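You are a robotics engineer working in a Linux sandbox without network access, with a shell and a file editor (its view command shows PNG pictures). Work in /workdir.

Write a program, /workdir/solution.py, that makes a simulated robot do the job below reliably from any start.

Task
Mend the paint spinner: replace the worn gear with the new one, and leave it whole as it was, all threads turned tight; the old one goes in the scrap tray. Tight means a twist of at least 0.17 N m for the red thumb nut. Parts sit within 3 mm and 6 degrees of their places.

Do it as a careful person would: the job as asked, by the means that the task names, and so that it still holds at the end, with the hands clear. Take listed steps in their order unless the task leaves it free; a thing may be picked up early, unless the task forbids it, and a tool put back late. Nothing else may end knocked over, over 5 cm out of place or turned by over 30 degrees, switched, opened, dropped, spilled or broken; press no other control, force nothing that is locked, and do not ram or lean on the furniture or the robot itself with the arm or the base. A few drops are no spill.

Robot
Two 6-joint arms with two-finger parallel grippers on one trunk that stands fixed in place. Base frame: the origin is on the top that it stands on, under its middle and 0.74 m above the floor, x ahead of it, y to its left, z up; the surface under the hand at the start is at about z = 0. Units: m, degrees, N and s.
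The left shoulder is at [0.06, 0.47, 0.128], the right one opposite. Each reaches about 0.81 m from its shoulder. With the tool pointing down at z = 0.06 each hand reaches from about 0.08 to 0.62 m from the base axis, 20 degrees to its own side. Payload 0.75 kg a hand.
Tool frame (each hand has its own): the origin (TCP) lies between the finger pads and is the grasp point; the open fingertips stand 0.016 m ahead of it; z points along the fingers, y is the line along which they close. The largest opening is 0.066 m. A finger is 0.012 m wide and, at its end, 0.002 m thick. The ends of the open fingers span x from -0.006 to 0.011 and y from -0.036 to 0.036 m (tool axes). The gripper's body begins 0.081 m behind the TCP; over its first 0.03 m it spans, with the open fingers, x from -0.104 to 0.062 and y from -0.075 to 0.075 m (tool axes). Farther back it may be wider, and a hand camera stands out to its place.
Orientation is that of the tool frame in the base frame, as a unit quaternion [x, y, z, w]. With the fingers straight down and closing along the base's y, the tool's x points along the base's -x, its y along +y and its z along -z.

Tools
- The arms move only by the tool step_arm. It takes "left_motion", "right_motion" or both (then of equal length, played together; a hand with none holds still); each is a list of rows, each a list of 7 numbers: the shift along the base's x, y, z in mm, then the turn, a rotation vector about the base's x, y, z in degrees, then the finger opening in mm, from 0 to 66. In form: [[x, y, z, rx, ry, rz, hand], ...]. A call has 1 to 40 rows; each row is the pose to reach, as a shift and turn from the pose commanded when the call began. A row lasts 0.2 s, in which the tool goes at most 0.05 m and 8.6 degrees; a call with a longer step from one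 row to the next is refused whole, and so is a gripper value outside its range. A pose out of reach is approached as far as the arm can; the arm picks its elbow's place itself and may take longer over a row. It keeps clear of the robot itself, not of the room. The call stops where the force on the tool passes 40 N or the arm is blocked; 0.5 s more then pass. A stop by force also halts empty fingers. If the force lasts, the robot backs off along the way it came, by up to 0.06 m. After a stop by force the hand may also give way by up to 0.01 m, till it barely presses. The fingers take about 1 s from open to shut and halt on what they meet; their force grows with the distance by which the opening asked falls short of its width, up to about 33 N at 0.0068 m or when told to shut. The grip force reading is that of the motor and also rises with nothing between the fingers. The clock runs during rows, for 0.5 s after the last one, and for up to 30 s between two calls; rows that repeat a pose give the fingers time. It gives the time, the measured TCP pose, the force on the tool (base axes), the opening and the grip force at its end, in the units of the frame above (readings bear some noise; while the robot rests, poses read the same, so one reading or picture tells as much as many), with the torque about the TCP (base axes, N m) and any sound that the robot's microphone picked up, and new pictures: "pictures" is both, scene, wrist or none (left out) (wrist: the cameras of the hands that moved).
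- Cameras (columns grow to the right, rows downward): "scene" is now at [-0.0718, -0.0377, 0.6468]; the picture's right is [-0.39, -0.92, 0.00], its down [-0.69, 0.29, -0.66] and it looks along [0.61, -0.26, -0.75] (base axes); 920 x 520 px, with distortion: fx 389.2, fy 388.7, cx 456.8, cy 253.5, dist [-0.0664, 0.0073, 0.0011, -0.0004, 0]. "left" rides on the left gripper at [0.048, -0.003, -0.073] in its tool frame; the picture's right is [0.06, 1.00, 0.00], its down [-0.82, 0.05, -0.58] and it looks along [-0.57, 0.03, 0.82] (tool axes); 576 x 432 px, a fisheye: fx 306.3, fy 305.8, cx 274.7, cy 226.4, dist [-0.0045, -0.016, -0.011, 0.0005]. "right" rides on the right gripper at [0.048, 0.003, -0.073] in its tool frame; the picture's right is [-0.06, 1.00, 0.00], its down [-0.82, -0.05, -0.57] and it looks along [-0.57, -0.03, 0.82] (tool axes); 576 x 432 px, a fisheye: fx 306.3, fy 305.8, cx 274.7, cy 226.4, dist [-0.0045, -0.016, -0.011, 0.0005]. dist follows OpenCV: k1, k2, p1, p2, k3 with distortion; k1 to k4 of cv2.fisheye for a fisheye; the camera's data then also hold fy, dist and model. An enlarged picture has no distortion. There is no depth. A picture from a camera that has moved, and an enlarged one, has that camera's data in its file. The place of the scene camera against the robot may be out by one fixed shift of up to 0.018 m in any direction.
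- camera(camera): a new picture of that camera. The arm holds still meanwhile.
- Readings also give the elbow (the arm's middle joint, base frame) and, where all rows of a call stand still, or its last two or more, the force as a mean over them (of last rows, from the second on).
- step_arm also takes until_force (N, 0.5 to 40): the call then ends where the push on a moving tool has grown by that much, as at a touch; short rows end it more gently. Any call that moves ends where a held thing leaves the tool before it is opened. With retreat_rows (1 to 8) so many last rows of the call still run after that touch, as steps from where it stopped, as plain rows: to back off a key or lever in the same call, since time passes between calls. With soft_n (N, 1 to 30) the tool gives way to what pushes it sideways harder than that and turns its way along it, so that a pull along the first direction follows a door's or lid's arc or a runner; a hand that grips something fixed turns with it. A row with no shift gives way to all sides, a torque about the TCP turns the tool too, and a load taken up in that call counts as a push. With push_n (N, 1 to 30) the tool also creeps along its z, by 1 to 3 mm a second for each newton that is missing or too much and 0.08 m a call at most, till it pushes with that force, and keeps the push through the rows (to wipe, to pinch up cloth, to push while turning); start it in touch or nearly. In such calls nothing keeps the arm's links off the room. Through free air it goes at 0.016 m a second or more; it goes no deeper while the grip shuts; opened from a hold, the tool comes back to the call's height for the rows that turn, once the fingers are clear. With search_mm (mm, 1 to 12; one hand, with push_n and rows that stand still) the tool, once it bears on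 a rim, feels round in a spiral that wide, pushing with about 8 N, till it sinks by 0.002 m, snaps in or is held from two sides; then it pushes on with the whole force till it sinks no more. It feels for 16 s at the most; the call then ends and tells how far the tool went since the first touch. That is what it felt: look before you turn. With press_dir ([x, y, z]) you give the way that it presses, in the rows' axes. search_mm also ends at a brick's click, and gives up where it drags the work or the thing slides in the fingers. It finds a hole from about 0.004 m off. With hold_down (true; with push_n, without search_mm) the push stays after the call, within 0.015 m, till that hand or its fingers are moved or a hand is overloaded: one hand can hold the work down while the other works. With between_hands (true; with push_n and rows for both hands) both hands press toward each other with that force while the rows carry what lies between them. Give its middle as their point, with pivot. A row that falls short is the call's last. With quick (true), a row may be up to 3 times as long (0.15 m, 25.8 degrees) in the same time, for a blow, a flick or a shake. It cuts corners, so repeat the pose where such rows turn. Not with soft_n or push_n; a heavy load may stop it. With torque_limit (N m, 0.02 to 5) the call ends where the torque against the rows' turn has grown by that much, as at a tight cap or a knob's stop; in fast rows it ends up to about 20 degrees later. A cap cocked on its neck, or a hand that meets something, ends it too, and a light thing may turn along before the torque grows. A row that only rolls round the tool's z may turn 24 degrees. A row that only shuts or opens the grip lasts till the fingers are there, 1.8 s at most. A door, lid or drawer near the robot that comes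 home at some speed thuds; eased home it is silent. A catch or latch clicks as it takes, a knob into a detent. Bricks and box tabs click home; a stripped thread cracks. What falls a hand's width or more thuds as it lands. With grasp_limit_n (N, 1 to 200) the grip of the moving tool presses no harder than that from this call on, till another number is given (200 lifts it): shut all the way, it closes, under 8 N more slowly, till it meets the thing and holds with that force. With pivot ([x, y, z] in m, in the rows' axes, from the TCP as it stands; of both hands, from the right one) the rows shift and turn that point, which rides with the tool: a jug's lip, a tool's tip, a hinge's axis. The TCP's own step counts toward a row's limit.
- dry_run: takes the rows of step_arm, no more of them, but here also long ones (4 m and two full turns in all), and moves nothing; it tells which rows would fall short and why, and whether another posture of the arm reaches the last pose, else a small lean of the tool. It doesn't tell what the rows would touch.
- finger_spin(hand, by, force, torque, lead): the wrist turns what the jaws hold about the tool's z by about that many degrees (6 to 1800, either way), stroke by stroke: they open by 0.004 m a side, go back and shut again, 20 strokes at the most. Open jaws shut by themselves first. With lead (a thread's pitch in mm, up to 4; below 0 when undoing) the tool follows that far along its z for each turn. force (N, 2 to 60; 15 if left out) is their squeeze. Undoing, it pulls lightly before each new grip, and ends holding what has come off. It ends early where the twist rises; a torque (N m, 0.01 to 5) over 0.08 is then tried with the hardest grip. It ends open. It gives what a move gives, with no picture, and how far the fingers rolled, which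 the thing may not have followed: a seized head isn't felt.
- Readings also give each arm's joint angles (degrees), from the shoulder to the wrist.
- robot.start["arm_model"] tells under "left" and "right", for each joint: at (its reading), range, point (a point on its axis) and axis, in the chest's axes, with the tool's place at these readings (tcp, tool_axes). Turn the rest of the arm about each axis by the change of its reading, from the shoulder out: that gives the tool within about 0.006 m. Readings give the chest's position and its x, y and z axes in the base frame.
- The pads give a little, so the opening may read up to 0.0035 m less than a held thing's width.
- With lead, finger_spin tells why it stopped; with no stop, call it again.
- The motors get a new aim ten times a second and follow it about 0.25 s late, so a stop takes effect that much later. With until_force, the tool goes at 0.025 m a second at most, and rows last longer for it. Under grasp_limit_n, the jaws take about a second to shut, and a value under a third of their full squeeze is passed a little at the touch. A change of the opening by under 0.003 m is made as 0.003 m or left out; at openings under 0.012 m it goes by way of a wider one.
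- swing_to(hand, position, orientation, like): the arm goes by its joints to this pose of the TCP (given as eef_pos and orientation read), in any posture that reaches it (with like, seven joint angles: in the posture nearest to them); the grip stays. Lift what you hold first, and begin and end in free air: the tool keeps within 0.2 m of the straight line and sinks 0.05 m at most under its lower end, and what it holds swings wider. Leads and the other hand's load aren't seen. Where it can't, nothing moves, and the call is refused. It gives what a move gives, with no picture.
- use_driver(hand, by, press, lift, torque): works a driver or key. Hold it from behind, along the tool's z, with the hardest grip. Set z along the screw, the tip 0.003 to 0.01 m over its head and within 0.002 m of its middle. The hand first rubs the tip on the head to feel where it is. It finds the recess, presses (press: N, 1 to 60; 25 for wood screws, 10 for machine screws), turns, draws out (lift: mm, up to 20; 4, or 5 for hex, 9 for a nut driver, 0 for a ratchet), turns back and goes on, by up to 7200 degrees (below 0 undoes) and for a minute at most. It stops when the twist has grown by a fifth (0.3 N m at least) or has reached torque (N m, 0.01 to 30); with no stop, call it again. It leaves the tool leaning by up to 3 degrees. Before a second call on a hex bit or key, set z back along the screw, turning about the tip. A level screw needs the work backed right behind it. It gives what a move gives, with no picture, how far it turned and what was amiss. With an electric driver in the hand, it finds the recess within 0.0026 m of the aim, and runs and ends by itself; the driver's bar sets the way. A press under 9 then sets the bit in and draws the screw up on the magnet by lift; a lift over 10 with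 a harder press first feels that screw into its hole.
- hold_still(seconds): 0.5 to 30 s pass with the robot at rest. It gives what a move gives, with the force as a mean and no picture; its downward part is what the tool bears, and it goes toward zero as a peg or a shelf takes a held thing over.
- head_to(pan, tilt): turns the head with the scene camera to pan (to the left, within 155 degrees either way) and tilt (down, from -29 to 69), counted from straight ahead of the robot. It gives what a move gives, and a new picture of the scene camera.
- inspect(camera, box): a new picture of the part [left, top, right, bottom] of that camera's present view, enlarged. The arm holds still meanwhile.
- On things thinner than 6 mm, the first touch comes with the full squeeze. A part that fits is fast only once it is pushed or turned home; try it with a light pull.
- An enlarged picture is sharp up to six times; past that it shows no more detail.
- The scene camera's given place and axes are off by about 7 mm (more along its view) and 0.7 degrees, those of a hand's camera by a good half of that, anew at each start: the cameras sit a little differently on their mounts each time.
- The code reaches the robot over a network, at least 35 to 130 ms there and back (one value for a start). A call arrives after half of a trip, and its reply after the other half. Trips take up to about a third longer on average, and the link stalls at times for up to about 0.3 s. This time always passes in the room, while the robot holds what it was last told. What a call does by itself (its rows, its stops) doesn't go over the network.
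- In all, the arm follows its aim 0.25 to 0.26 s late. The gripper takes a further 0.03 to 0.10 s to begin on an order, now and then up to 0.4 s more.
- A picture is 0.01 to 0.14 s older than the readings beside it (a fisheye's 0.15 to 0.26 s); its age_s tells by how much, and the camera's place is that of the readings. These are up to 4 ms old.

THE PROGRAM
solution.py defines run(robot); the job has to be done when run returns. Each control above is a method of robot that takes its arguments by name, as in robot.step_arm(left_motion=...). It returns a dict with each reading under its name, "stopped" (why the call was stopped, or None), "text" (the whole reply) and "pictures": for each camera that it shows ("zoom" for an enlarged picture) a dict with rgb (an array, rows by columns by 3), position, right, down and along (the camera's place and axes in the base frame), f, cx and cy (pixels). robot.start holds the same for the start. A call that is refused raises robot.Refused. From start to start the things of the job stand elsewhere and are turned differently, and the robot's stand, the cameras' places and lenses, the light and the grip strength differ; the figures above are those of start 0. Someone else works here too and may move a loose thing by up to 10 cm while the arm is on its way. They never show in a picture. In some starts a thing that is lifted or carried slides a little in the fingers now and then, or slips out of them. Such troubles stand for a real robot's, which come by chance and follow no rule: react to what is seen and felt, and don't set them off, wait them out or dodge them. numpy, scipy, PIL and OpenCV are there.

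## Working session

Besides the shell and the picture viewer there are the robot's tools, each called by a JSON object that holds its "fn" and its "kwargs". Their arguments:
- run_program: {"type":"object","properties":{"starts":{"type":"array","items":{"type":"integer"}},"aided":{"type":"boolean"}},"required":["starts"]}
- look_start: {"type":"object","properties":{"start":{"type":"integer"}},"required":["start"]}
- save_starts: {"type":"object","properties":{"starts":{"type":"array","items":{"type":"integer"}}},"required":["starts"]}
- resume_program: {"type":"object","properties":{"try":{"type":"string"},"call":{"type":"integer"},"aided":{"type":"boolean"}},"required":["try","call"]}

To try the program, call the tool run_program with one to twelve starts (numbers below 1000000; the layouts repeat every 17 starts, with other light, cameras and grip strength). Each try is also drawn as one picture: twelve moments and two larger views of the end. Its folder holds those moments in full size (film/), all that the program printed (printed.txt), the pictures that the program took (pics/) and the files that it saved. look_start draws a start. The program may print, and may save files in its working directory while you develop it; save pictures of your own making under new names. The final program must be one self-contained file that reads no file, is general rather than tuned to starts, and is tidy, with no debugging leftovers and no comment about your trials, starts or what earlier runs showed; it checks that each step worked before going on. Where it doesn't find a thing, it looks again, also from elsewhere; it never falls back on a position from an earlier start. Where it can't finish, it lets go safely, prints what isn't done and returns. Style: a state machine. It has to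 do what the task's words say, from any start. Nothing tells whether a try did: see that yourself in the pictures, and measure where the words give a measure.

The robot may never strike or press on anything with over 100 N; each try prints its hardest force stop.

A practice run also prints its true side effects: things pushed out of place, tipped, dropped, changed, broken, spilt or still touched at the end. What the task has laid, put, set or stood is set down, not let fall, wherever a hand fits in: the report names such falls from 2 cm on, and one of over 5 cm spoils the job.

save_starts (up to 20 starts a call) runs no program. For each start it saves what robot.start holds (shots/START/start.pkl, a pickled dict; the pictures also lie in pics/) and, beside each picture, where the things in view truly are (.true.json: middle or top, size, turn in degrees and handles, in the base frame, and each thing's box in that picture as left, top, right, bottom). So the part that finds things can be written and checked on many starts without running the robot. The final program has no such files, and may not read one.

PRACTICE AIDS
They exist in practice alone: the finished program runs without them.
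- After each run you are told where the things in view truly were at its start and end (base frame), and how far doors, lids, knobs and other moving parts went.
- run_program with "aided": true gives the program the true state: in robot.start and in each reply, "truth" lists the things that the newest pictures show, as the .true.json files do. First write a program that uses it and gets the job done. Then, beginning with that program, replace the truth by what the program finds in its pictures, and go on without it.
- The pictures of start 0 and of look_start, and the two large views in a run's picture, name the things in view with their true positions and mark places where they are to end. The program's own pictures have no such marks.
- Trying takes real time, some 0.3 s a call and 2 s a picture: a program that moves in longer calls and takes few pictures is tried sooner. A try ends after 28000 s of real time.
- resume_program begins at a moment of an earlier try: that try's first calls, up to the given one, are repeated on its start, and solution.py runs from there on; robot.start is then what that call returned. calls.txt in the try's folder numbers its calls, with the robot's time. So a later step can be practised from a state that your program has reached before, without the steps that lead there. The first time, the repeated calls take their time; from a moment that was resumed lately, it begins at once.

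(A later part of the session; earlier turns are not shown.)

```bash
cd /workdir && cat src/a_head.py src/b_shapes.py src/c_view.py
```

```text
"""Mends the paint spinner: strips it, scraps the worn gear, fits the new one and builds it up again.

Lengths are in mm and angles in degrees. Poses are 4 x 4 matrices in the frame of the arm's readings.
"""
from contextlib import suppress
from dataclasses import dataclass
from enum import Enum, auto
from itertools import product

import cv2
import numpy as np
from numpy.linalg import inv, norm
from scipy.optimize import least_squares
from scipy.spatial.transform import Rotation


# ---------------------------------------------------------------------------------------- poses

UP = np.array([0., 0., 1.])


def pose(x=0., y=0., z=0., rx=0., ry=0., rz=0.):
    """A pose from a position and a rotation vector."""
    T = np.eye(4)
    T[:3, :3] = Rotation.from_rotvec([rx, ry, rz], degrees=True).as_matrix()
    T[:3, 3] = x, y, z
    return T


def down(x, y, z, yaw):
    """The tool pointing down, with its x axis (the camera's side) along the azimuth yaw."""
    return pose(x, y, z, rz=yaw) @ pose(rx=180)


def gap(A, B):
    """The shift and the turn, in base axes, that lead from pose B to pose A."""
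    turn = Rotation.from_matrix(A[:3, :3] @ B[:3, :3].T).as_rotvec(degrees=True)
    return np.r_[A[:3, 3] - B[:3, 3], turn]


def moved(T, shift=(0, 0, 0), turn=(0, 0, 0)):
    """T shifted, and turned about its own origin, in base axes."""
    out = pose(0, 0, 0, *turn) @ T
    out[:3, 3] = T[:3, 3] + shift
    return out


def raised(T, by):
    return moved(T, (0, 0, by))


def apply(T, points):
    return np.asarray(points, float) @ T[:3, :3].T + T[:3, 3]


def frame(axes, origin):
    """A pose from three rounded axes and an origin in metres."""
    u, _, v = np.linalg.svd(np.array(axes, float).T)
    T = np.eye(4)
    T[:3, :3], T[:3, 3] = u @ v, np.array(origin) * 1000
    return T


def heading(vector):
    return np.degrees(np.arctan2(vector[1], vector[0]))


def facing(T, yaw):
    """T turned about its own z, which points up, until its x has this heading."""
    return T @ pose(rz=yaw - heading(T[:3, 0]))


def angle(a, b):
    return np.degrees(np.arctan2(norm(np.cross(a, b)), a @ b))


def wrap(value, period=360):
    return (value + period / 2) % period - period / 2


def span(half, step):
    count = int(round(half / step))
    return np.arange(-count, count + 1) * step


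# --------------------------------------------------------------------------------------- shapes
# A shape is a table of edge points: place, outward normal, wall (the point shows only where its
# wall faces the camera) and tone (how the colour inside differs from the colour outside).

ANY, LIGHT, DARK = (0, 0, 0), (.5, .5, .5), (-.5, -.5, -.5)
COOL, WARM, RED = (-1, 0, 1), (1, 0, -1), (1, -1, 0)


def circle(radius, z, tone, centre=(0, 0), count=None, wall=0):
    count = count or int(np.clip(radius * 6, 16, 160))
    a = np.arange(count) * 2 * np.pi / count
    normal = np.stack([np.cos(a), np.sin(a), 0 * a], 1)
    return np.c_[normal * radius + [*centre, z], normal, np.full(count, wall), np.tile(tone, (count, 1))]


def polygon(corners, z, tone, step=2.):
    corners, rows = np.array(corners, float), []
    for a, b in zip(corners, np.roll(corners, -1, 0)):
        along, count = (b - a) / norm(b - a), max(1, round(norm(b - a) / step))
        rows += [[*(a + (b - a) * (k + .5) / count), z, along[1], -along[0], 0, 0, *tone] for k in range(count)]
    return np.array(rows)


def box(x0, y0, x1, y1, z, tone, step=2.):
    return polygon([(x0, y0), (x1, y0), (x1, y1), (x0, y1)], z, tone, step)


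def teeth(count, tip, root, tip_width, root_width, z, tone):
    profile = (root, -root_width), (tip, -tip_width), (tip, tip_width), (root, root_width)
    polar = [(r, 2 * np.pi * k / count + w / 2 / r) for k in range(count) for r, w in profile]
    return polygon([(r * np.cos(a), r * np.sin(a)) for r, a in polar], z, tone, 9)


def join(*shapes):
    return np.vstack(shapes)


def battery_band(x, y, green_side):
    a = np.radians(span(40, 8))
    return np.c_[0 * a + x, y + 7 * np.sin(a), 24.3 + 7 * np.cos(a),
                 np.tile([-green_side, 0, 0, 0, -1, 1, 0], (len(a), 1))]


def compound_gear(tone):
    return dict(rough=join(circle(21, 5.2, tone, count=40), circle(2.7, 21, DARK)),
                fine=join(teeth(42, 22, 20, .94, 2.1, 5.2, tone), circle(2.72, 21, DARK, count=40)),
                radius=22, height=21, period=360 / 42, grain=.25,
                width=14, tips=8, seat=(34, 17.3), pin=45.5, leeway=.6)


@dataclass(eq=False)
class Thing:
    """Something on the table. Its frame stands at the middle of its underside."""
    name: str
    rough: np.ndarray       # smooth outline, for finding it
    fine: np.ndarray        # all its edges, for measuring it
    radius: float
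    height: float
    rims: tuple = ()        # further edges, which help to measure it but not to tell its turn
    period: float = 360     # the turn after which it looks the same
    grain: float = .6       # the blur at which its fine edges still show
    round: bool = True      # whether the rough outline is the same at every turn
    stretch: float = 0      # half the length of its straight middle, if it is oblong
    least: float = .42      # the share of its edges that must be seen
    warmest: float = 9      # how much redder than blue its face may look
    width: float = 0        # the opening that holds it
    tips: float = 0         # the height of the fingertips when they hold it
    aside: float = 2.5      # its place along the tool's x when it is held
    seat: tuple = (0, 0)    # x and z of its place in the spinner's base
    pin: float = 82.1       # the height of the pin's tip that it goes over
    leeway: float = 1.      # how well it has to be centred over that tip

    def discs(self, T):
        """The middles and radii of discs that cover its ground at the pose T, with that of fingers round it."""
        size = max(25, self.radius - self.stretch)
        return [(apply(T, (x, 0, 0))[:2], size) for x in {-self.stretch, 0, self.stretch}]

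    def hull(self, T, margin=0.):
        """Points that enclose it at the pose T."""
        rim = circle(self.radius, 0, ANY, count=24) if self.round else self.rough
        rim = rim[:, :2] + margin * rim[:, 3:5]
        return apply(T, [(x, y, z) for x, y in rim for z in (0, self.rough[0, 2])])


BASE = Thing('spinner', join(circle(79.85, 32.1, COOL, count=48), circle(77, 32.1, DARK, count=48)),
             join(box(-30.2, -66.1, 30.2, -37, 20.9, ANY), battery_band(9.8, -44.5, -1), battery_band(-9.8, -59, 1)),
             radius=80, height=85,
             rims=(circle(79.85, 32.1, COOL), circle(77, 32.1, DARK), circle(77, 15.5, LIGHT, wall=-1),
                   *[join(circle(5.5, 40.5, ANY, (x, 0), 24), circle(1.55, 49.8, LIGHT, (x, 0))) for x in (-65, 65)]))
NUT = Thing('red nut', join(circle(12.2, 14, RED, count=32), circle(3.2, 14, DARK)),
            join(teeth(36, 12.5, 11.83, .61, 1.4, 14, RED), circle(3.23, 14, DARK, count=40)),
            radius=13, height=14, period=10, grain=.2, width=24, tips=3, aside=0, seat=(0, 70.5), leeway=.5)
DOTS = [(r * np.cos(2 * np.pi * k / count), r * np.sin(2 * np.pi * k / count))
        for r, count in ((40, 12), (56, 12), (70, 24)) for k in range(count)]
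PLATTER = Thing('platter', circle(79.5, 6, (-.6, .3, 1), count=64),
                join(*[circle(1.62, 6, DARK, dot, 8) for dot in DOTS]),
                radius=80, height=20, period=30, grain=.7,
                width=31.5, tips=8.5, seat=(0, 50.5), leeway=.8)
BRIDGE = Thing('bridge', box(-73, -14, 73, 14, 10, WARM, 6),
               join(box(-73, -14, 73, 14, 10, (1, .2, -.6)),
                    *[circle(r, 10, (-1, 0, 0), (x, 0), 24)
                      for x, r in ((-65, 3.17), (-34, 2.77), (0, 4.2), (34, 2.77), (65, 3.17))]),
               radius=75, height=10, period=180, round=False, stretch=50,
               width=27.5, tips=1.5, seat=(0, 40.5))
BLACK = Thing('black gear', circle(26, 4.9, DARK, count=48),
              join(teeth(52, 27, 25.2, .97, 2.06, 4.9, ANY), circle(4.2, 15, ANY, count=40)),
              radius=27, height=15, period=360 / 52, grain=.25, width=18.5, tips=6.5, seat=(0, 24.2))
WORN = Thing('worn gear', **compound_gear((.6, .8, -.6)))
NEW = Thing('new gear', **compound_gear((.2, .5, .8)), warmest=.65)
TRAY_RIM = box(-54, -54, 54, 54, 26, RED, 8)
TRAY = Thing('scrap tray', TRAY_RIM, TRAY_RIM, radius=72, height=26, period=90, grain=1.5, round=False, least=.55)
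BOARD_RIM = box(-150, -380, 150, 380, 8, DARK, 30)

# The outline of the wide open fingertips as the hand's camera sees it, in the tool's frame.
FINGER_TIP = polygon([(-10.5, 37.1), (-1.5, 33), (8.8, 33.1), (4.6, 47)], 16, DARK, 1.)[:35]
FINGER_TIPS = join(FINGER_TIP, FINGER_TIP * [1, -1, 1, 1, -1, 1, 1, 1, 1, 1])


def finger_hulls(opening):
    """Points in the tool's frame that enclose each finger."""
    corners = [(-3, -.7, 17), (9.5, -.7, 17), (9.5, 3.5, 17), (24, -.7, -18), (23, 12, -18),
               (-11.5, -.5, -50), (10, 25, -50)]
    return [[(x, side * (opening / 2 + y), z) for x, y, z in corners] for side in (-1, 1)]


# --------------------------------------------------------------------------------------- vision

class View:
    """A picture with its camera, in which shapes are sought and fitted by their edges."""

    def __init__(self, picture):
        self.rgb = picture['rgb']
        self.pose = frame([picture[k] for k in ('right', 'down', 'along')], picture['position'])
        self.focal = np.array([picture['f'], picture.get('fy', picture['f'])])
        self.centre = np.array([picture['cx'], picture['cy']])
        self.model, self.dist = picture.get('model'), picture.get('dist')
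        self.size = np.array(self.rgb.shape[1::-1])
        self.log = np.log(self.rgb.astype(np.float32) + 25)
        self.hidden = np.zeros(self.rgb.shape[:2], np.uint8)

    def project(self, points):
        p = apply(inv(self.pose), points)
        xy = p[..., :2] / np.maximum(p[..., 2:], 1)
        if self.dist is not None:
            r = np.hypot(xy[..., :1], xy[..., 1:]) + 1e-9
            if self.model == 'fisheye':
                t = np.arctan(r)
                xy = xy * t / r * np.polyval([*self.dist[::-1], 1], t * t)
            else:
                xy = xy * np.polyval([self.dist[1], self.dist[0], 1], r * r)
        return xy * self.focal + self.centre

    def scale(self, point):
        """Pixels for each mm at this point."""
        return self.focal[0] / norm(point - self.pose[:3, 3])

    def hide(self, points):
        """Leaves out what lies behind the hull of these points."""
        hull = cv2.convexHull(np.clip(self.project(points), -2e4, 2e4).astype(np.int32))
        cv2.fillConvexPoly(self.hidden, hull, 1)

    def shows(self, uv):
        inside = ((uv > 3) & (uv < self.size - 4)).all(-1)
        col, row = np.moveaxis(np.clip(np.rint(uv), 0, self.size - 1).astype(int), -1, 0)
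        return inside & (self.hidden[row, col] == 0), row, col

    def warmth(self, points):
        """How much redder than blue the picture is at these points."""
        seen, row, col = self.shows(self.project(points))
        return np.median(self.log[row, col][seen] @ WARM) if seen.any() else 0

    def trace(self, T, shape):
        """A shape's points in space and in the picture, their normals there, and which face the camera."""
        points, outward = apply(T, shape[:, :3]), shape[:, 3:6] @ T[:3, :3].T
        uv = self.project(points)
        along = self.project(points + .05 * np.cross(T[:3, 2], outward)) - uv
        normal = along[:, ::-1] * [1, -1] / (norm(along, axis=1)[:, None] + 1e-12)
        normal *= np.sign(((self.project(points + .05 * outward) - uv) * normal).sum(1))[:, None]
        sight = self.pose[:3, 3] - points
        facing = shape[:, 6] * (outward * sight).sum(1) >= .15 * norm(sight, axis=1) * abs(shape[:, 6])
        return points, uv, normal, facing

    @staticmethod
    def response(change, tone):
        """How strongly a change of colour across an edge agrees with the edge's tone."""
        return np.where(tone.any(-1), (change * tone).sum(-1), .5 * norm(change, axis=-1))

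    def seek(self, poses, shifts, shape, blur, contrast=.1):
        """Scores the shape at every pose under every shift; blur is in mm. Gives a table of poses by shifts."""
        sigma = max(.8, blur * self.scale(poses[0][:3, 3]))
        smooth = cv2.GaussianBlur(self.log, (0, 0), sigma) * (-2.5 * sigma)
        d_row, d_col = np.gradient(smooth, axis=(0, 1))
        table = np.zeros((len(poses), len(shifts)))
        for i, T in enumerate(poses):
            points, _, normal, facing = self.trace(T, shape)
            points, normal, tone = points[facing], normal[facing].astype(np.float32), shape[facing, 7:]
            for k in range(0, len(shifts), 2000):
                seen, row, col = self.shows(self.project(points + shifts[k:k + 2000, None]))
                value = self.response(d_col[row, col] * normal[:, :1] + d_row[row, col] * normal[:, 1:], tone)
                votes = (seen * value / (abs(value) + contrast)).sum(1)
                table[i, k:k + 2000] = votes / np.maximum(seen.sum(1), .4 * len(points))
        return table

    def peaks(self, poses, shifts, shape, blur, count=1, apart=3.):
        """The best scored poses that lie well apart, with their scores."""
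        table = self.seek(poses, shifts, shape, blur)
        scores, out = table.max(0), []
        for _ in range(count):
            k = scores.argmax()
            out.append((moved(poses[table[:, k].argmax()], shifts[k]), scores[k]))
            scores[norm((shifts - shifts[k])[:, :2], axis=1) < apart] = -1
        return out

    def edges(self, T, shape, reach):
        """Looks for each point's edge within reach pixels. Gives the points, edges, normals, offsets and weights."""
        _, uv, normal, facing = self.trace(T, shape)
        keep = facing & self.shows(uv)[0]
        shape, uv, normal = shape[keep], uv[keep], normal[keep]
        if not keep.any():
            return shape[:, :3], uv, normal, np.zeros(0), np.zeros(0)
        steps = span(reach + 1, .5)
        grid = (uv[:, None] + normal[:, None] * steps[:, None]).astype(np.float32)
        profile = cv2.remap(cv2.GaussianBlur(self.log, (0, 0), .8), grid[..., 0], grid[..., 1], cv2.INTER_CUBIC,
                            borderMode=cv2.BORDER_REPLICATE)
        value = self.response(profile[:, :-2] - profile[:, 2:], shape[:, None, 7:])
        before, here, after = value[:, :-2], value[:, 1:-1], value[:, 2:]
        merit = (here > before) * (here >= after) * here * np.exp(-(steps[2:-2] / reach) ** 2)
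        at = np.arange(len(uv)), merit.argmax(1)
        found, peak = merit[at] > 0, here[at]
        bend = np.minimum(before[at] - 2 * peak + after[at], -1e-9)
        offset = found * (steps[2:-2][at[1]] + .25 * (before[at] - after[at]) / bend)
        return shape[:, :3], uv + normal * offset[:, None], normal, offset, found * peak ** 2 / (peak ** 2 + .02 ** 2)

    def fit(self, T, shape, doubt, reaches=(1., .7, .5, .4, .3)):
        """Refines the pose T, which may be off by doubt (three shifts, three turns); reaches are in mm."""
        twist, pixels = np.zeros(6), self.scale(T[:3, 3])
        for reach in np.maximum(np.array(reaches) * pixels, 1.5):
            points, uv, normal, _, weight = self.edges(T @ pose(*twist), shape, reach)

            def misses(v):
                return ((self.project(apply(T @ pose(*v), points)) - uv) * normal).sum(1)

            for _ in range(4):
                miss = misses(twist)
                slopes = np.stack([(misses(twist + .01 * e) - miss) / .01 for e in np.eye(6)], 1)
                weighted = slopes.T * weight / (1 + (4 * miss / reach) ** 2)
                twist -= np.linalg.solve(weighted @ slopes + np.diag(np.power(doubt, -2.)),
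                                         weighted @ miss + twist / np.square(doubt))
        return T @ pose(*twist)

    def match(self, T, shape):
        """The share of the shape's visible points that lie on an edge."""
        within = max(.7, .15 * self.scale(T[:3, 3]))
        _, _, _, offset, weight = self.edges(T, shape, 3 * within)
        return (weight * (abs(offset) < within)).sum() / max(len(offset), .3 * len(shape))


def level_grid(half, step):
    return np.array([(x, y, 0) for x, y in product(span(half, step), repeat=2)], float)


def locate(view, thing, guesses, spread):
    """Measures a thing that lies within spread mm of one of the guesses. None if it isn't there."""
    def shifts(T, half, step, depth, depth_step):
        ray = (T[:3, 3] - view.pose[:3, 3]) / norm(T[:3, 3] - view.pose[:3, 3])
        return (level_grid(half, step)[:, None] + span(depth, depth_step)[:, None] * ray).reshape(-1, 3)

    def turned(T, half, arc):
        return [T @ pose(rz=a) for a in span(min(half, thing.period / 2), np.degrees(arc / thing.radius))]

    def starts():
        """Ever bolder first guesses, each with how far its turn may be off."""
        yield guesses[0], 5
        for (half, swivel), guess in product([(8, 15), (spread, 180)][:1 + (spread > 8)], guesses):
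            poses = [guess] if thing.round else turned(guess, swivel, 4)
            places = shifts(guess, half, 1.5 if thing.round else 2.5, .7 * half, 5)
            for T, _ in view.peaks(poses, places, thing.rough, 1.5, 3):
                T = view.fit(T, thing.rough, [3, 3, 3] + [thing.radius / 40] * 3, (3, 2, 1.5))
                yield T, swivel if thing.round else 2

    best, step = (0, None), 1.25 * thing.grain
    edges = join(thing.fine, *thing.rims)
    telling = thing.fine if spread > 8 else edges
    for T, swivel in starts():
        poses = turned(T, swivel, 1.5 * thing.grain)
        few = len(poses) < 100
        nearby = shifts(T, min(4 * step, 2.5), step, 4, max(1, 2 * step)) if few else level_grid(step, step)
        (T, _), = view.peaks(poses, nearby, telling[::3 if len(telling) > 350 else 1], thing.grain)
        T = view.fit(T, edges, [3] * 6, thing.grain * np.array([3, 3, 2, 2, 1.5, 1, 1]))
        if view.warmth(apply(T, thing.rough[:, :3] * [.7, .7, 1])) < thing.warmest:
            score = np.sqrt(view.match(T, telling) * view.match(T, edges))
            best = (score, T) if score > best[0] else best
        if best[0] > .7:
            break
    return best[1] if best[0] >= thing.least else None


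def spot(view, thing, middle, half, count=3):
    """The likeliest poses of a thing that stands within half mm of the middle, from an overview."""
    turns = [0] if thing.round else span(thing.period / 2, np.degrees(6 / thing.radius))
    step = 2.5 if thing.round else 4
    outline = thing.rough[norm(thing.rough[:, :2], axis=1) > 5]
    found = view.peaks([middle @ pose(rz=a) for a in turns], level_grid(half, step), outline[::1 + len(outline) // 40],
                       min(step, thing.radius / 8 + .3), count, apart=thing.radius)
    return [T for T, score in found if score > .4]
```

```bash
cd /workdir && cat src/d_arm.py src/z_dev.py rl.py vt.py ed.py
```

```text
# ------------------------------------------------------------------------------------------ arm

class Setback(Exception):
    """A step did not work out."""


class Arm:
    """One arm with its camera. The joints sag and stick, so each command leads the wanted pose by that much."""

    JOINTS = [0, 1, 3, 4, 5, 6]
    SHAKE = np.array([.7, 1.1, .9, .5, .6, .8])
    HAND = 200          # from the wrist to the TCP
    STRETCH = 565       # the farthest that the wrist is sent from the shoulder
    FOLD = 195          # the nearest that the wrist is sent to the shoulder's upright axis

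    def __init__(self, robot, side):
        start, model = robot.start, robot.start['arm_model'][side]
        chest = frame(start['chest axes'], start['chest position'])
        self.robot, self.side = robot, side
        self.zero = np.array(model['at'])[self.JOINTS]
        self.points = apply(chest, 1000 * np.array(model['point'])[self.JOINTS])
        self.axes = np.array(model['axis'])[self.JOINTS] @ chest[:3, :3].T
        self.home = chest @ frame(model['tool_axes'], model['tcp'])
        self.shoulder = self.points[1]
        self.offset = np.zeros(6)       # how far the joints truly stand from their readings
        self.read(start)
        self.goal = self.command = self.pose
        self.goal_joints, self.slack, self.trim = self.joints, np.zeros(6), np.zeros(6)
        self.opening = 66
        self.lens = View(start['pictures'][side])
        self.mount = inv(self.pose) @ self.lens.pose

    # kinematics

    def forward(self, joints):
        """The tool's pose at these joint angles, and how it changes with each of them."""
        T, points, axes = np.eye(4), [], []
        turns = Rotation.from_rotvec(self.axes * (joints - self.zero)[:, None], degrees=True).as_matrix()
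        for point, axis, turn in zip(self.points, self.axes, turns):
            points.append(apply(T, point))
            axes.append(T[:3, :3] @ axis)
            T = T @ np.block([[turn, (point - turn @ point)[:, None]], [np.eye(4)[3]]])
        T = T @ self.home
        return T, np.c_[np.radians(np.cross(axes, T[:3, 3] - points)), axes].T

    def inverse(self, T, seed=None):
        """The joint angles for a pose, with the elbow up."""
        waist = self.bearing(T)
        joints = np.array([waist, 20, 80, 0, 80, wrap(waist + 180 - heading(T[:3, 0]))] if seed is None else seed)
        for _ in range(40):
            here, slopes = self.forward(joints)
            miss = gap(T, here)
            if abs(miss).max() < 1e-3:
                break
            change = np.linalg.solve(slopes.T @ slopes + 1e-3 * np.eye(6), slopes.T @ miss)
            joints = joints + change * min(1, 15 / abs(change).max())
        return joints

    def bearing(self, T):
        return heading(T[:3, 3] - self.shoulder)

    def reach(self, T):
        return norm((T[:3, 3] - self.shoulder)[:2])

    def swung(self, T, rise):
        """The pose that the shoulder alone makes of T in raising it by so much."""
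        turn = np.cross(T[:3, 3] - self.shoulder, [0, 0, 1]) * np.degrees(rise / self.reach(T) ** 2)
        return pose(*self.shoulder, *turn) @ pose(*-self.shoulder) @ T

    def leaned(self, T):
        """T with the fingers leaning outward or inward as far as it takes to reach it."""
        axis = np.cross(T[:3, 3] - self.shoulder, UP) / self.reach(T)
        for lean in sorted(span(50, 1), key=abs):
            L = moved(T, turn=axis * lean)
            wrist = apply(L, [0, 0, -self.HAND]) - self.shoulder
            if norm(wrist) < self.STRETCH and norm(wrist[:2]) > self.FOLD:
                return L
        raise Setback('a place is out of reach')

    # commands

    def read(self, reply):
        side = self.side
        tool = frame(Rotation.from_quat(reply[f'{side}_orientation']).as_matrix().T, reply[f'{side}_eef_pos'])
        self.joints = self.inverse(tool, np.array(reply[f'{side}_joint angles'])[self.JOINTS]) + self.offset
        self.pose = self.forward(self.joints)[0]
        self.width = 1000 * reply[f'{side}_width']
        self.twist = -self.pose[:3, 2] @ reply[f'{side}_wrist_torque']

    def lead(self, shake=0):
        """The command that brings the joints to their goal against sag and friction."""
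        reach = self.reach(self.goal) / 1000
        sag = np.array([0, 3.1 * reach - .35, .55, 0, 0, 0]) - self.trim
        friction = np.array([.28, 1.7 * reach, .5, .17, .22, .35])
        return self.forward(self.goal_joints - self.offset - sag + friction * self.slack + shake)[0]

    def aim(self, joints):
        self.slack = np.clip(self.slack + (joints - self.goal_joints) / .12, -1, 1)
        self.goal_joints, self.goal = joints, self.forward(joints)[0]
        return self.lead()

    def path(self, T, step):
        """The commands for a way to T that curves round the shoulder, in rows of at most step mm."""
        first, last = self.goal_joints, self.inverse(T)
        start, end = (np.array([self.bearing(P), self.reach(P), P[2, 3]]) for P in (self.goal, T))
        length = norm((end - start) * [np.radians(max(start[1], end[1])), 1, 1])
        turn = max(norm(gap(T, self.goal)[3:]), abs((last - first) @ [-1, 0, 0, 0, 0, 1]))
        count, commands = int(np.ceil(max(length / step, turn / 6.5, 1))), []
        for share in np.arange(1, count + 1) / count:
            bearing, reach, height = start + share * (end - start)
            between = self.forward(first + share * (last - first))[0]
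            between[:3, 3] = apply(pose(*self.shoulder[:2], rz=bearing), [reach, 0, height])
            commands.append(self.aim(self.inverse(between, self.goal_joints)))
        return commands

    def call(self, control, command, **arguments):
        """Runs a control that ends on this command. If it fails, the next move sets out from where the arm stands."""
        try:
            reply = control(**arguments)
        except self.robot.Refused as refusal:
            trouble = f'refused: {refusal}'
        else:
            self.read(reply)
            trouble = reply['stopped'] or 'out of reach' in reply['text'] and 'the arm has fallen short'
            self.command = self.forward(self.joints - self.offset)[0] if trouble else command
        if trouble:
            self.aim(self.joints)
            raise Setback(trouble)

    def play(self, rows, command, **options):
        motion = [[*map(float, row), float(self.opening)] for row in rows]
        self.call(self.robot.step_arm, command, **{f'{self.side}_motion': motion}, **options)

    def send(self, commands, **options):
        if len(commands) > 24:
            self.send(commands[:-24], **options)
        first, *rows = (gap(C, self.command) for C in commands[-24:])
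        count = int(max(norm(first[:3]) / 48, norm(first[3:]) / 8.4)) + 1
        self.play([first * (k + 1) / count for k in range(count)] + rows, commands[-1], **options)

    # moves

    def swing(self, T):
        """Goes to T by the joints, which also sets the tracked command anew."""
        self.trim[:] = 0
        command = self.aim(self.inverse(T))
        self.call(self.robot.swing_to, command, hand=self.side, position=(command[:3, 3] / 1000).tolist(),
                  orientation=Rotation.from_matrix(command[:3, :3]).as_quat().tolist(),
                  like=np.insert(self.goal_joints, 2, 0).tolist())

    def move(self, *poses, step=35):
        """Goes through the poses and comes to rest without straining against the joints' friction."""
        commands = [C for T in poses for C in self.path(T, step)]
        self.slack[:] = 0
        self.send(commands + commands[-1:] + [self.lead()] * 2)

    def press(self, T, step=4):
        """Goes toward T and keeps pushing if something is in the way."""
        self.send(self.path(T, step))

    def sink(self, height, step=4):
        """Presses down to this height by the shoulder alone, so that no other joint starts to slip."""
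        self.press(self.swung(self.goal, height - self.goal[2, 3]), step)

    def borne(self):
        """Whether something keeps the tool from coming down."""
        return self.pose[2, 3] > self.goal[2, 3] + 3.5

    def relax(self):
        """Stays where the tool is, pushing on nothing."""
        self.aim(self.joints)
        self.slack[:] = 0
        self.send([self.lead()])

    def settle(self, T, step=25):
        """Goes to T and shakes the joints loose, so that they come to rest in the middle of their friction."""
        commands = self.path(T, step)
        self.slack[:] = 0
        shakes = [self.lead(self.SHAKE * (1 - .08 * k) * (-1) ** k) for k in range(10)]
        self.send(commands + shakes + [self.lead()] * 2)
        if norm(gap(self.pose, self.goal)[:3]) > 15:
            raise Setback('the hand is held up')
        self.trim = np.clip(self.trim + .4 * np.clip(self.goal_joints - self.joints, -.6, .6), -2, 2)

    def roll(self, to, advance=0., **options):
        """Turns the last joint alone to this angle, while the tool advances along its axis."""
        by, axis = to - self.goal_joints[5], self.command[:3, 2]
        shares = np.linspace(0, 1, int(np.ceil(abs(by) / 24 + .01)) + 1)[1:]
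        self.goal, command = (T @ pose(z=advance, rz=by) for T in (self.goal, self.command))
        self.goal_joints = self.inverse(self.goal, [*self.goal_joints[:5], to])
        self.play([np.r_[axis * advance, axis * by] * share for share in shares], command, **options)

    def grip(self, opening, force=20):
        self.opening = opening
        self.send([self.command], grasp_limit_n=force)

    # camera

    def calibrate(self, sights):
        """Fits the wrist's offsets and the camera's mount to sights of a level thing: (joints, pose as seen)."""
        def places(v):
            return [self.forward(joints + np.r_[0, 0, 0, v[:3]])[0] @ pose(*v[3:9]) @ self.mount @ seen
                    for joints, seen in sights]

        def misses(v):
            level = pose(*v[9:12], rz=v[12])
            return np.concatenate([v[:9] / [2, 2, 3, 5, 5, .1, .6, .6, .6],
                                   *[gap(T, level) / np.repeat([.15, .06], 3) for T in places(v)]])

        first = places(np.zeros(9))[0]
        best = least_squares(misses, np.r_[np.zeros(9), first[:3, 3], heading(first[:3, 0])]).x
        self.mount = pose(*best[3:9]) @ self.mount
        self.offset[3:] += best[:3]
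        self.joints = self.joints + np.r_[0, 0, 0, best[:3]]
        self.aim(self.joints)
        self.pose = self.goal
        view = self.look(apply(self.pose, [(0, -46, 16), (0, 46, 16)]))
        view.hidden[:] = 0
        shifts = np.array(list(product(span(1.5, .5), span(1, .5), span(20, .5)))) @ self.pose[:3, :3].T
        (fingers, _), = view.peaks([self.pose], shifts, FINGER_TIPS, .4)
        fingers = inv(self.pose) @ view.fit(fingers, FINGER_TIPS, [.3, .3, 3, .05, .05, .05])
        self.mount = pose(z=-fingers[2, 3]) @ self.mount

    def look(self, points=None):
        """A view from the hand: enlarged round these points, or whole."""
        if points is None:
            view = View(self.robot.camera(camera=self.side)['pictures'][self.side])
        else:
            self.lens.pose = self.pose @ self.mount
            uv = self.lens.project(points)
            half = np.clip(np.ptp(uv, axis=0).max() / 2, 50, 200)
            middle = np.clip((uv.min(0) + uv.max(0)) / 2, half, self.lens.size - half)
            box = np.r_[middle - half, middle + half].astype(int).tolist()
            view = View(self.robot.inspect(camera=self.side, box=box)['pictures']['zoom'])
        view.pose = self.pose @ self.mount
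        for hull in finger_hulls(self.width):
            view.hide(apply(self.pose, hull))
        return view


# ======================= dev only =======================
import pickle, os, time, io, json
np.set_printoptions(precision=2, suppress=True, linewidth=200)
CFG = json.load(open('/workdir/dev.json'))
THINGS = {t.name: t for t in (BASE, NUT, PLATTER, BRIDGE, BLACK, WORN, NEW, TRAY)}
T0 = time.time()
class Spy:
    def __init__(s, robot, start=None, n=0):
        s.r = robot; s.start = start or robot.start; s.n = n; s.Refused = robot.Refused; s.last = s.start; s.truth = {}
    def __getattr__(s, name):
        def f(**kw):
            s.n += 1
            r = getattr(s.r, name)(**kw)
            if 'clock' in r and 'right_width' in r: s.last = r
            for t in r.get('truth') or []: s.truth[t['name']] = t
            odd = [l for l in r['text'].split('\n') if l.split(':')[0] not in r and l.strip()] if name in ('step_arm', 'swing_to') else []
            snd = {k: v for k, v in r.items() if 'sound' in k or 'hear' in k}
            odd += [l for l in r['text'].split('\n') if 'reach' in l]
            if r.get('stopped') or odd or snd: log('!!', name, r.get('stopped'), odd[:3], snd)
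            return r
        return f
SPY = None
def log(*a): print(f'[{SPY.n} {SPY.last["clock"]:.0f}s]', *a, flush=True)
def desc(T): return 'None' if T is None else '%s tilt %s yaw %.1f' % (T[:3, 3].round(1), (T[:2, 2] * 57.3).round(1), heading(T[:3, 0]))
def draw(v, T, M):
    im = v.rgb[..., ::-1].copy(); im[v.hidden > 0] = im[v.hidden > 0] // 2 + np.uint8([60, 0, 60])
    _, u, n, ok = v.trace(T, M); ok &= v.shows(u)[0]
    for p in u[ok]: cv2.circle(im, tuple(int(x) for x in p * 16), 16, (0, 255, 0), -1, cv2.LINE_AA, 4)
    return im
_locate = locate
def locate(view, thing, guesses, spread):
    least, thing.least = thing.least, 0
    t = time.process_time(); T = _locate(view, thing, guesses, spread); guess = guesses[0]; thing.least = least
    E = join(thing.fine, *thing.rims); m = 0 if T is None else np.sqrt(view.match(T, thing.fine if spread > 8 else E) * view.match(T, E))
    log('  see', thing.name, 'm %.2f' % m, desc(T), 'd', None if T is None else (T - guess)[:3, 3].round(1), '%.1fs' % (time.process_time() - t))
    tag = f'v{SPY.n:04d}_{thing.name.split()[0]}'
    cv2.imwrite(tag + '.png', view.rgb[..., ::-1])
    pickle.dump(({k: v for k, v in view.__dict__.items() if k not in ('log', 'rgb', 'hidden')}, np.packbits(view.hidden), thing.name, guess, spread, guesses, T), open(tag + '.pkl', 'wb'))
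    return T if m >= least else None
def traced(cls, name, after):
    f = getattr(cls, name)
    def g(self, *a, **k):
        try: return f(self, *a, **k)
        finally: after(self, *a, **k)
    setattr(cls, name, g)
def armlog(tag):
    def g(arm, *a, **k):
        r = SPY.last
        log('   ', tag, arm.pose[:3, 3].round(1), 'e', gap(arm.pose, arm.goal), 'w %.1f' % arm.width, 'F', r['right_ft_force'], *(['q7 %.1f tw %.2f' % (arm.joints[5], arm.twist)] if tag in ('roll', 'grip') else []))
    return g
for _n in ('settle', 'press', 'roll', 'grip', 'move'): traced(Arm, _n, armlog(_n))
traced(Job, 'check_hold', lambda j: log('  hold', desc(j.hold @ pose(rx=180))))
traced(Job, 'calibrate', lambda j: log('  mount', j.arm.mount[:3, 3], 'offset', j.arm.offset[3:], 'scene', j.scene_shift, 'board', desc(j.board)))
class Pk(pickle.Pickler):
    def persistent_id(s, o):
        if isinstance(o, Thing): return ('T', o.name)
        if isinstance(o, State): return ('S', o.name)
        if isinstance(o, Spy): return ('R', '')
class Un(pickle.Unpickler):
    def persistent_load(s, p): return THINGS[p[1]] if p[0] == 'T' else State[p[1]] if p[0] == 'S' else SPY
def save(job, state):
    arm = dict(job.arm.__dict__); arm['lens'] = dict(job.arm.lens.__dict__, log=None, rgb=None, hidden=None)
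    Pk(open(f'ck{SPY.n:04d}.pkl', 'wb')).dump((dict(job.__dict__, arm=None), arm, state, SPY.n))
for _s in State:
    def _wrap(s):
        f = getattr(Job, s.name.lower(), None)
        def g(job):
            log('STATE', s.name, job.plan[0][0].name if job.plan else '', 'real %.0f' % (time.time() - T0)); save(job, s)
            if [s.name, len(job.plan)] == CFG.get('stop'): return State.DONE
            return f(job)
        if f: setattr(Job, s.name.lower(), g)
    _wrap(_s)
def run(robot):
    global SPY
    for k, v in CFG.get('const', {}).items(): setattr(Job, k, v)
    SPY = Spy(robot)
    if CFG.get('resume'):
        d, a, state, SPY.n = Un(open(CFG['resume'], 'rb')).load()
        job = Job.__new__(Job); job.__dict__.update(d); job.arm = Arm.__new__(Arm); job.arm.__dict__.update(a)
        job.arm.lens = View.__new__(View); job.arm.lens.__dict__.update(a['lens']); job.__dict__.update(CFG.get('set', {}))
        job.mounted = set(job.mounted); job.__dict__.setdefault('level', job.__dict__.get('clear', 135) - 127)
        if job.origin is None: job.origin = job.place[job.marker][:2, 3].copy()
        job.arm.read(SPY.hold_still(seconds=.5))
        if CFG.get('script'): return exec(open(CFG['script']).read(), dict(globals(), job=job, arm=job.arm))
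        first = Job.survey; Job.survey = lambda j: state
        return job.run()
    job = Job(SPY)
    if CFG.get('script'): return exec(open(CFG['script']).read(), dict(globals(), job=job, arm=job.arm))
    job.run()
if CFG.get('drop'):
    import random
    _send, _run = Arm.send, Job.run
    DROP = dict(job=None, n=0, rng=None)
    def jrun(job):
        DROP['job'] = job; DROP['rng'] = random.Random(int(abs(job.robot.start['right_eef_pos'][0]) * 1e4) + CFG.get('seed', 0)); _run(job)
    Job.run = jrun
    def send(arm, commands, **o):
        job, rng = DROP['job'], DROP['rng']
        if job and job.held and arm.width > 5 and arm.opening == 0 and 6 <= len(commands) <= 24 and DROP['n'] < CFG['drop']:
            far = norm((commands[-1] - arm.command)[:2, 3]) > 80
            hover = len(commands) >= 13 and norm((commands[-1] - commands[-8])[:3, 3]) < 25 and not far and job.on_spinner(arm.pose) and norm((commands[-1] - commands[-4])[:3, 3]) > .5
            if far and rng.random() < CFG.get('p', .3) or hover and rng.random() < CFG.get('ph', .03):
                DROP['n'] += 1; k = rng.randrange(1, len(commands) - 3)
                rows = [[*map(float, gap(C, arm.command)), 0. if i < k - 1 else arm.width + 12] for i, C in enumerate(commands[:k + 2])]
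                arm.read(SPY.step_arm(right_motion=rows)); arm.command = commands[k + 1]
                arm.read(SPY.step_arm(right_motion=[[0] * 7]))
                r = SPY.camera(camera='scene'); r = SPY.camera(camera='right')
                key = job.held.name.split()[0]
                log('DROP', job.held.name, 'hover' if hover else 'far', k, len(commands), 'hand', arm.pose[:3, 3].round(), 'spinner', job.place[job.marker][:2, 3].round(),
                    [{k: t.get(k) for k in ('name', 'centre', 'tilt', 'foot_top_z')} for t in SPY.truth.values() if key in t['name']])
                arm.aim(arm.joints); raise Setback('injected drop')
        return _send(arm, commands, **o)
    Arm.send = send
"""replay stored locate calls: rl.py glob [-d]"""
from vt import *
import sys,glob,os
THINGS={t.name:t for t in (BASE,NUT,PLATTER,BRIDGE,BLACK,WORN,NEW,TRAY)}
for t in THINGS.values(): t.least=0
def stored(f):
    d,hid,name,guess,spread,swivel,T=pickle.load(open(f,'rb')); v=View.__new__(View); v.__dict__.update(d)
    n=int(os.path.basename(f)[1:5]); run=os.path.dirname(f)
    if os.path.exists(f[:-4]+'.png'): g=f[:-4]+'.json'
    else: g=oldpic(run,n,v)
    v.rgb=cv2.imread(g[:-5]+'.png')[...,::-1].copy()
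    v.log=np.log(v.rgb.astype(np.float32)+25); v.hidden=np.unpackbits(hid)[:v.rgb.shape[0]*v.rgb.shape[1]].reshape(v.rgb.shape[:2])
    return v,THINGS[name],guess,spread,swivel,T
if __name__=='__main__':
    ims=[]; stat={}
    for f in sorted(sum([glob.glob(a) for a in sys.argv[1:] if a[0]!='-'],[])):
        v,th,g,sp,sw,T=stored(f); t0=time.time(); U=locate(v,th,sw if isinstance(sw,(list,tuple)) else [g],sp); m=0 if U is None else v.match(U,th.fine if sp>8 else join(th.fine,*th.rims)); dt=time.time()-t0
        d=9 if T is None or U is None else norm((U-T)[:3,3]); stat.setdefault(th.name,[]).append((m,dt))
        if '-q' not in sys.argv or m<.62 or d>.4: print(f[5:],'old %.2f'%(0 if T is None else v.match(T,th.fine)),'new %.2f'%m,U is not None and desc(U),U is not None and (U-g)[:3,3],'moved %.1f %.1fs'%(d,dt))
        if '-d' in sys.argv: ims.append(draw(v,g if U is None else U,th.fine,1))
    for k,x in stat.items(): x=np.array(x); print(k,len(x),np.percentile(x[:,0],[0,10,50,100]),'t',np.percentile(x[:,1],[50,100]))
    if ims: tile(ims,min(4,len(ims)),k=min(1,2.8/min(4,len(ims))))
import pickle,json,numpy as np,cv2,time
for f in ('a_head','b_shapes','c_view'): exec(open(f'/workdir/src/{f}.py').read())
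np.set_printoptions(precision=2,suppress=True,linewidth=170)
def from_cam(d):
    T=d['T']; p=dict(rgb=d['rgb'],right=T[:3,0],down=T[:3,1],along=T[:3,2],position=T[:3,3]/1000,f=d['fx'],fy=d['fy'],cx=d['cx'],cy=d['cy'])
    if d['model']!='pinhole': p.update(model=d['model'],dist=d['dist'])
    return View(p)
def load(f):
    f=f.replace('.png','').replace('.json',''); p=json.load(open(f+'.json')); p['rgb']=cv2.imread(f+'.png')[...,::-1].copy(); return View(p)
def draw(v,T,M,k=1.3,col=(0,255,0),im=None):
    if im is None:
        im=v.rgb[...,::-1].copy(); im[v.hidden>0]=im[v.hidden>0]//2+np.uint8([60,0,60])
        im=cv2.resize(im,None,fx=k,fy=k,interpolation=cv2.INTER_CUBIC)
    _,u,n,ok=v.trace(T,M); ok&=v.shows(u)[0]
    for p in u[ok]: cv2.circle(im,tuple(int(x) for x in ((p+.5)*k-.5)*16),16,col,-1,cv2.LINE_AA,4)
    return im
def tile(ims,cols,out='view/s.png',k=1):
    h=max(i.shape[0] for i in ims); w=max(i.shape[1] for i in ims); S=np.zeros((-(-len(ims)//cols)*h,cols*w,3),np.uint8)
    for j,i in enumerate(ims): S[j//cols*h:j//cols*h+i.shape[0],j%cols*w:j%cols*w+i.shape[1]]=i
    cv2.imwrite('/workdir/'+out,cv2.resize(S,None,fx=k,fy=k,interpolation=cv2.INTER_AREA))
def desc(T): return '%s tilt %s yaw %.1f'%(T[:3,3],T[:2,2]*57.3,heading(T[:3,0]))
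def bundle(views,Ts,model,g0,gs,prior,reaches):
    g=np.array(g0,float); V=np.zeros((len(views),6)); m=len(g)
    for reach in reaches:
        obs=[]
        for v,T,x in zip(views,Ts,V):
            M=model(g); _,u,n,ok=v.trace(T@pose(*x),M); ok&=v.shows(u)[0]; obs.append((ok,)+v.edges(T@pose(*x),M,reach))
        def f(x):
            M=model(x[:m]); r=[]
            for k,(v,T,(ok,_,u,n,_,w)) in enumerate(zip(views,Ts,obs)):
                y=x[m+6*k:m+6*k+6]; e=((v.project(apply(T@pose(*y),M[ok,:3]))-u)*n).sum(1); s=reach/4
                r+=[np.sqrt(w)*np.sign(e)*s*np.sqrt(np.log1p((e/s)**2)),y/prior]
            return np.concatenate(r+[(x[:m]-g0)/gs])
        r=least_squares(f,np.r_[g,V.ravel()],max_nfev=12); g=r.x[:m]; V=r.x[m:].reshape(-1,6)
    print('geom',g,'rms %.3f'%np.sqrt(np.mean(r.fun**2)))
    return g,[T@pose(*v) for T,v in zip(Ts,V)]
O=[(n,T,from_cam(a),from_cam(b)) for n,T,a,b in pickle.load(open('/workdir/runs/016_start0/out.pkl','rb'))]
def sub(f, a, b, n=1):
    s=open(f).read(); assert s.count(a)>=1, (f,a); open(f,'w').write(s.replace(a,b,n))
def between(f, a, b, new):
    s=open(f).read(); i=s.index(a); j=s.index(b,i); open(f,'w').write(s[:i]+new+s[j:])
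H='src/a_head.py'; S='src/b_shapes.py'; V='src/c_view.py'; J='src/e_job.py'; A='src/d_arm.py'; Z='src/z_dev.py'
```

```bash
cd /workdir && for d in runs/029_start*; do echo "== $d"; grep -E "DROP|^[A-Z]|^Not|^The" $d/printed.txt | cut -c1-230 | uniq | head -14; done
```

```text
== runs/029_start0
[117 169s] DROP platter hover 10 14 hand [302. -72. 138.] spinner [300. -77.] [{'name': 'grey platter', 'centre': [0.298, -0.077, 0.068], 'tilt': 0, 'foot_top_z': [0.058, 0.078]}]
PICK: injected drop
[210 305s] DROP worn gear hover 1 21 hand [ 296. -108.   64.] spinner [300. -76.] [{'name': 'worn gear', 'centre': [0.294, -0.11, 0.036], 'tilt': 0, 'foot_top_z': [0.025, 0.046]}]
PICK: injected drop
[366 523s] DROP platter hover 7 13 hand [303. -73. 122.] spinner [300. -76.] [{'name': 'grey platter', 'centre': [0.298, -0.077, 0.068], 'tilt': 0, 'foot_top_z': [0.058, 0.078]}]
FIT: injected drop
[418 592s] DROP red nut hover 7 13 hand [303. -77. 118.] spinner [300. -77.] [{'name': 'red thumb nut', 'centre': [0.298, -0.077, 0.091], 'tilt': 0, 'foot_top_z': [0.084, 0.098]}]
FIT: injected drop
The nut has taken a twist of 0.29 N m.
The spinner is mended.
== runs/029_start1
[111 169s] DROP red nut far 5 10 hand [229. -29. 136.] spinner [363. -87.] [{'name': 'red thumb nut', 'centre': [0.312, -0.035, 0.076], 'tilt': 90, 'foot_top_z': [0.059, 0.092]}]
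PARK: injected drop
PICK: the red nut is nowhere to be seen
Not done: park the red nut, park the platter, park the bridge, park the black gear, scrap the worn gear, fit the new gear, fit the black gear, fit the bridge, fit the platter, fit the red nut, tighten the nut, put the spinner back
== runs/029_start2
[91 133s] DROP red nut far 4 8 hand [ 217. -173.  136.] spinner [306. -49.] [{'name': 'red thumb nut', 'centre': [0.246, -0.196, 0.02], 'tilt': 90, 'foot_top_z': [0.003, 0.036]}]
PARK: injected drop
PICK: the red nut is nowhere to be seen
Not done: park the red nut, park the platter, park the bridge, park the black gear, scrap the worn gear, fit the new gear, fit the black gear, fit the bridge, fit the platter, fit the red nut, tighten the nut.
== runs/029_start27
[121 177s] DROP platter far 1 12 hand [180. -98. 134.] spinner [266. -66.] [{'name': 'grey platter', 'centre': [0.271, -0.068, 0.068], 'tilt': 0, 'foot_top_z': [0.058, 0.078]}]
PARK: injected drop
PICK: the spinner is nowhere to be seen
Not done: park the platter, park the bridge, park the black gear, scrap the worn gear, fit the new gear, fit the black gear, fit the bridge, fit the platter, fit the red nut, tighten the nut.
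== runs/029_start28
[111 160s] DROP red nut far 4 8 hand [ 221. -151.  136.] spinner [275. -15.] [{'name': 'red thumb nut', 'centre': [0.25, -0.115, 0.015], 'tilt': 180, 'foot_top_z': [0.008, 0.022]}]
PARK: injected drop
[312 462s] DROP black gear far 3 15 hand [ 396. -184.  134.] spinner [276. -15.] [{'name': 'black gear', 'centre': [0.415, -0.27, 0.022], 'tilt': 15, 'foot_top_z': [0.007, 0.037]}]
FIT: injected drop
PICK: the black gear is nowhere to be seen
Not done: fit the black gear, fit the bridge, fit the platter, fit the red nut, tighten the nut, put the spinner back.
== runs/029_start32
[111 165s] DROP red nut far 3 11 hand [ 248. -185.  133.] spinner [283. -28.] [{'name': 'red thumb nut', 'centre': [0.361, -0.105, 0.015], 'tilt': 180, 'foot_top_z': [0.008, 0.022]}]
PARK: injected drop
PICK: the red nut is not where it should be
Not done: park the red nut, park the platter, park the bridge, park the black gear, scrap the worn gear, fit the new gear, fit the black gear, fit the bridge, fit the platter, fit the red nut, tighten the nut, put the spinner back
== runs/029_start4
[147 242s] DROP bridge far 5 9 hand [ 218. -175.  137.] spinner [330. -31.] [{'name': 'orange gear bridge', 'centre': [0.251, -0.129, 0.013], 'tilt': 0, 'foot_top_z': [0.008, 0.018]}]
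PARK: injected drop
[201 330s] DROP black gear far 6 10 hand [ 311. -246.  135.] spinner [330. -32.] [{'name': 'black gear', 'centre': [0.331, -0.184, 0.016], 'tilt': 0, 'foot_top_z': [0.008, 0.023]}]
PARK: injected drop
[253 415s] DROP worn gear far 1 15 hand [ 358. -153.  134.] spinner [330. -32.] [{'name': 'worn gear', 'centre': [0.334, -0.065, 0.036], 'tilt': 0, 'foot_top_z': [0.025, 0.046]}]
SCRAP: injected drop
[374 601s] DROP bridge far 5 9 hand [331. -27. 133.] spinner [330. -32.] [{'name': 'orange gear bridge', 'centre': [0.296, -0.077, 0.045], 'tilt': 1, 'foot_top_z': [0.039, 0.051]}]
FIT: injected drop
The nut has taken a twist of 0.28 N m.
The spinner is mended.
== runs/029_start5
[200 294s] DROP worn gear far 12 22 hand [ 363. -294.  132.] spinner [317. -60.] [{'name': 'worn gear', 'centre': [0.378, -0.251, 0.022], 'tilt': 11, 'foot_top_z': [0.007, 0.037]}]
SCRAP: injected drop
[264 403s] DROP new gear hover 3 13 hand [347. -79.  91.] spinner [317. -61.] [{'name': 'new gear', 'centre': [0.35, -0.086, 0.036], 'tilt': 0, 'foot_top_z': [0.025, 0.046]}]
FIT: injected drop
PICK: the platter is not where it should be
[405 610s] DROP platter far 1 18 hand [  29. -206.  134.] spinner [317. -60.] [{'name': 'grey platter', 'centre': [0.008, -0.272, 0.01], 'tilt': 0, 'foot_top_z': [0.0, 0.02]}]
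FIT: injected drop
The nut has taken a twist of 0.31 N m.
The spinner is mended.
== runs/029_start6
[95 141s] DROP red nut far 1 11 hand [ 273. -108.  138.] spinner [280. -11.] [{'name': 'red thumb nut', 'centre': [0.276, -0.01, 0.091], 'tilt': 0, 'foot_top_z': [0.084, 0.098]}]
PARK: injected drop
PICK: the red nut is nowhere to be seen
Not done: park the red nut, park the platter, park the bridge, park the black gear, scrap the worn gear, fit the new gear, fit the black gear, fit the bridge, fit the platter, fit the red nut, tighten the nut.
== runs/029_start7
[139 204s] DROP platter far 5 12 hand [ 100. -141.  131.] spinner [261.  -8.] [{'name': 'grey platter', 'centre': [0.148, -0.083, 0.033], 'tilt': 17, 'foot_top_z': [-0.011, 0.076]}]
PARK: injected drop
[171 263s] DROP platter far 1 7 hand [  83. -160.  133.] spinner [261.  -8.] [{'name': 'grey platter', 'centre': [0.142, -0.092, 0.031], 'tilt': 16, 'foot_top_z': [-0.01, 0.072]}]
PARK: injected drop
[194 302s] DROP platter far 1 7 hand [  82. -163.  132.] spinner [262.  -7.] [{'name': 'grey platter', 'centre': [0.145, -0.093, 0.032], 'tilt': 16, 'foot_top_z': [-0.008, 0.072]}]
PARK: injected drop
[353 532s] DROP black gear far 3 16 hand [ 358. -231.  133.] spinner [262.  -8.] [{'name': 'black gear', 'centre': [0.352, -0.322, 0.016], 'tilt': 0, 'foot_top_z': [0.008, 0.023]}]
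FIT: injected drop
The nut has taken a twist of 0.26 N m.
The spinner is mended.
== runs/029_start8
[92 137s] DROP red nut far 1 8 hand [ 377. -113.  138.] spinner [313. -45.] [{'name': 'red thumb nut', 'centre': [0.308, -0.044, 0.091], 'tilt': 0, 'foot_top_z': [0.084, 0.098]}]
PARK: injected drop
PICK: the red nut is nowhere to be seen
Not done: park the red nut, park the platter, park the bridge, park the black gear, scrap the worn gear, fit the new gear, fit the black gear, fit the bridge, fit the platter, fit the red nut, tighten the nut.
== runs/029_start9
[188 284s] DROP black gear far 7 17 hand [ 416. -260.  137.] spinner [282. -24.] [{'name': 'black gear', 'centre': [0.395, -0.182, 0.022], 'tilt': 14, 'foot_top_z': [0.008, 0.036]}]
PARK: injected drop
PICK: the black gear is nowhere to be seen
Not done: park the black gear, scrap the worn gear, fit the new gear, fit the black gear, fit the bridge, fit the platter, fit the red nut, tighten the nut, put the spinner back.
```

```bash
cd /workdir && for d in runs/02[0-8]_start*; do if grep -qiE "slipped|left the|leaves the|has left" $d/printed.txt; then echo "== $d"; grep -B3 -E "^[A-Z_]+: .*(slip|left|leaves)" $d/printed.txt | cut -c1-200 | grep -E "^[A-Z]|!!|see|STATE" | head -8; fi; done 2>/dev/null | head -70
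```

```text
== runs/024_start41
[208 335s] !! step_arm stopped in row 6 (right hand): the held thing left the tool; the commanded pose is now the measured one [] {}
PICK: stopped in row 6 (right hand): the held thing left the tool; the commanded pose is now the measured one
== runs/027_start70
[118 177s] !! step_arm stopped in row 14 (right hand): the held thing left the tool; the commanded pose is now the measured one [] {}
PICK: stopped in row 14 (right hand): the held thing left the tool; the commanded pose is now the measured one
[155 230s] STATE PARK bridge real 1058
[156 233s] !! step_arm stopped in row 6 (right hand): the held thing left the tool; the commanded pose is now the measured one [] {}
PARK: stopped in row 6 (right hand): the held thing left the tool; the commanded pose is now the measured one
== runs/027_start72
[152 232s] !! step_arm stopped in row 6 (right hand): the held thing left the tool; the commanded pose is now the measured one [] {}
PICK: stopped in row 6 (right hand): the held thing left the tool; the commanded pose is now the measured one
== runs/027_start79
[184 282s] !! step_arm stopped in row 6 (right hand): the held thing left the tool; the commanded pose is now the measured one [] {}
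PARK: stopped in row 6 (right hand): the held thing left the tool; the commanded pose is now the measured one
```

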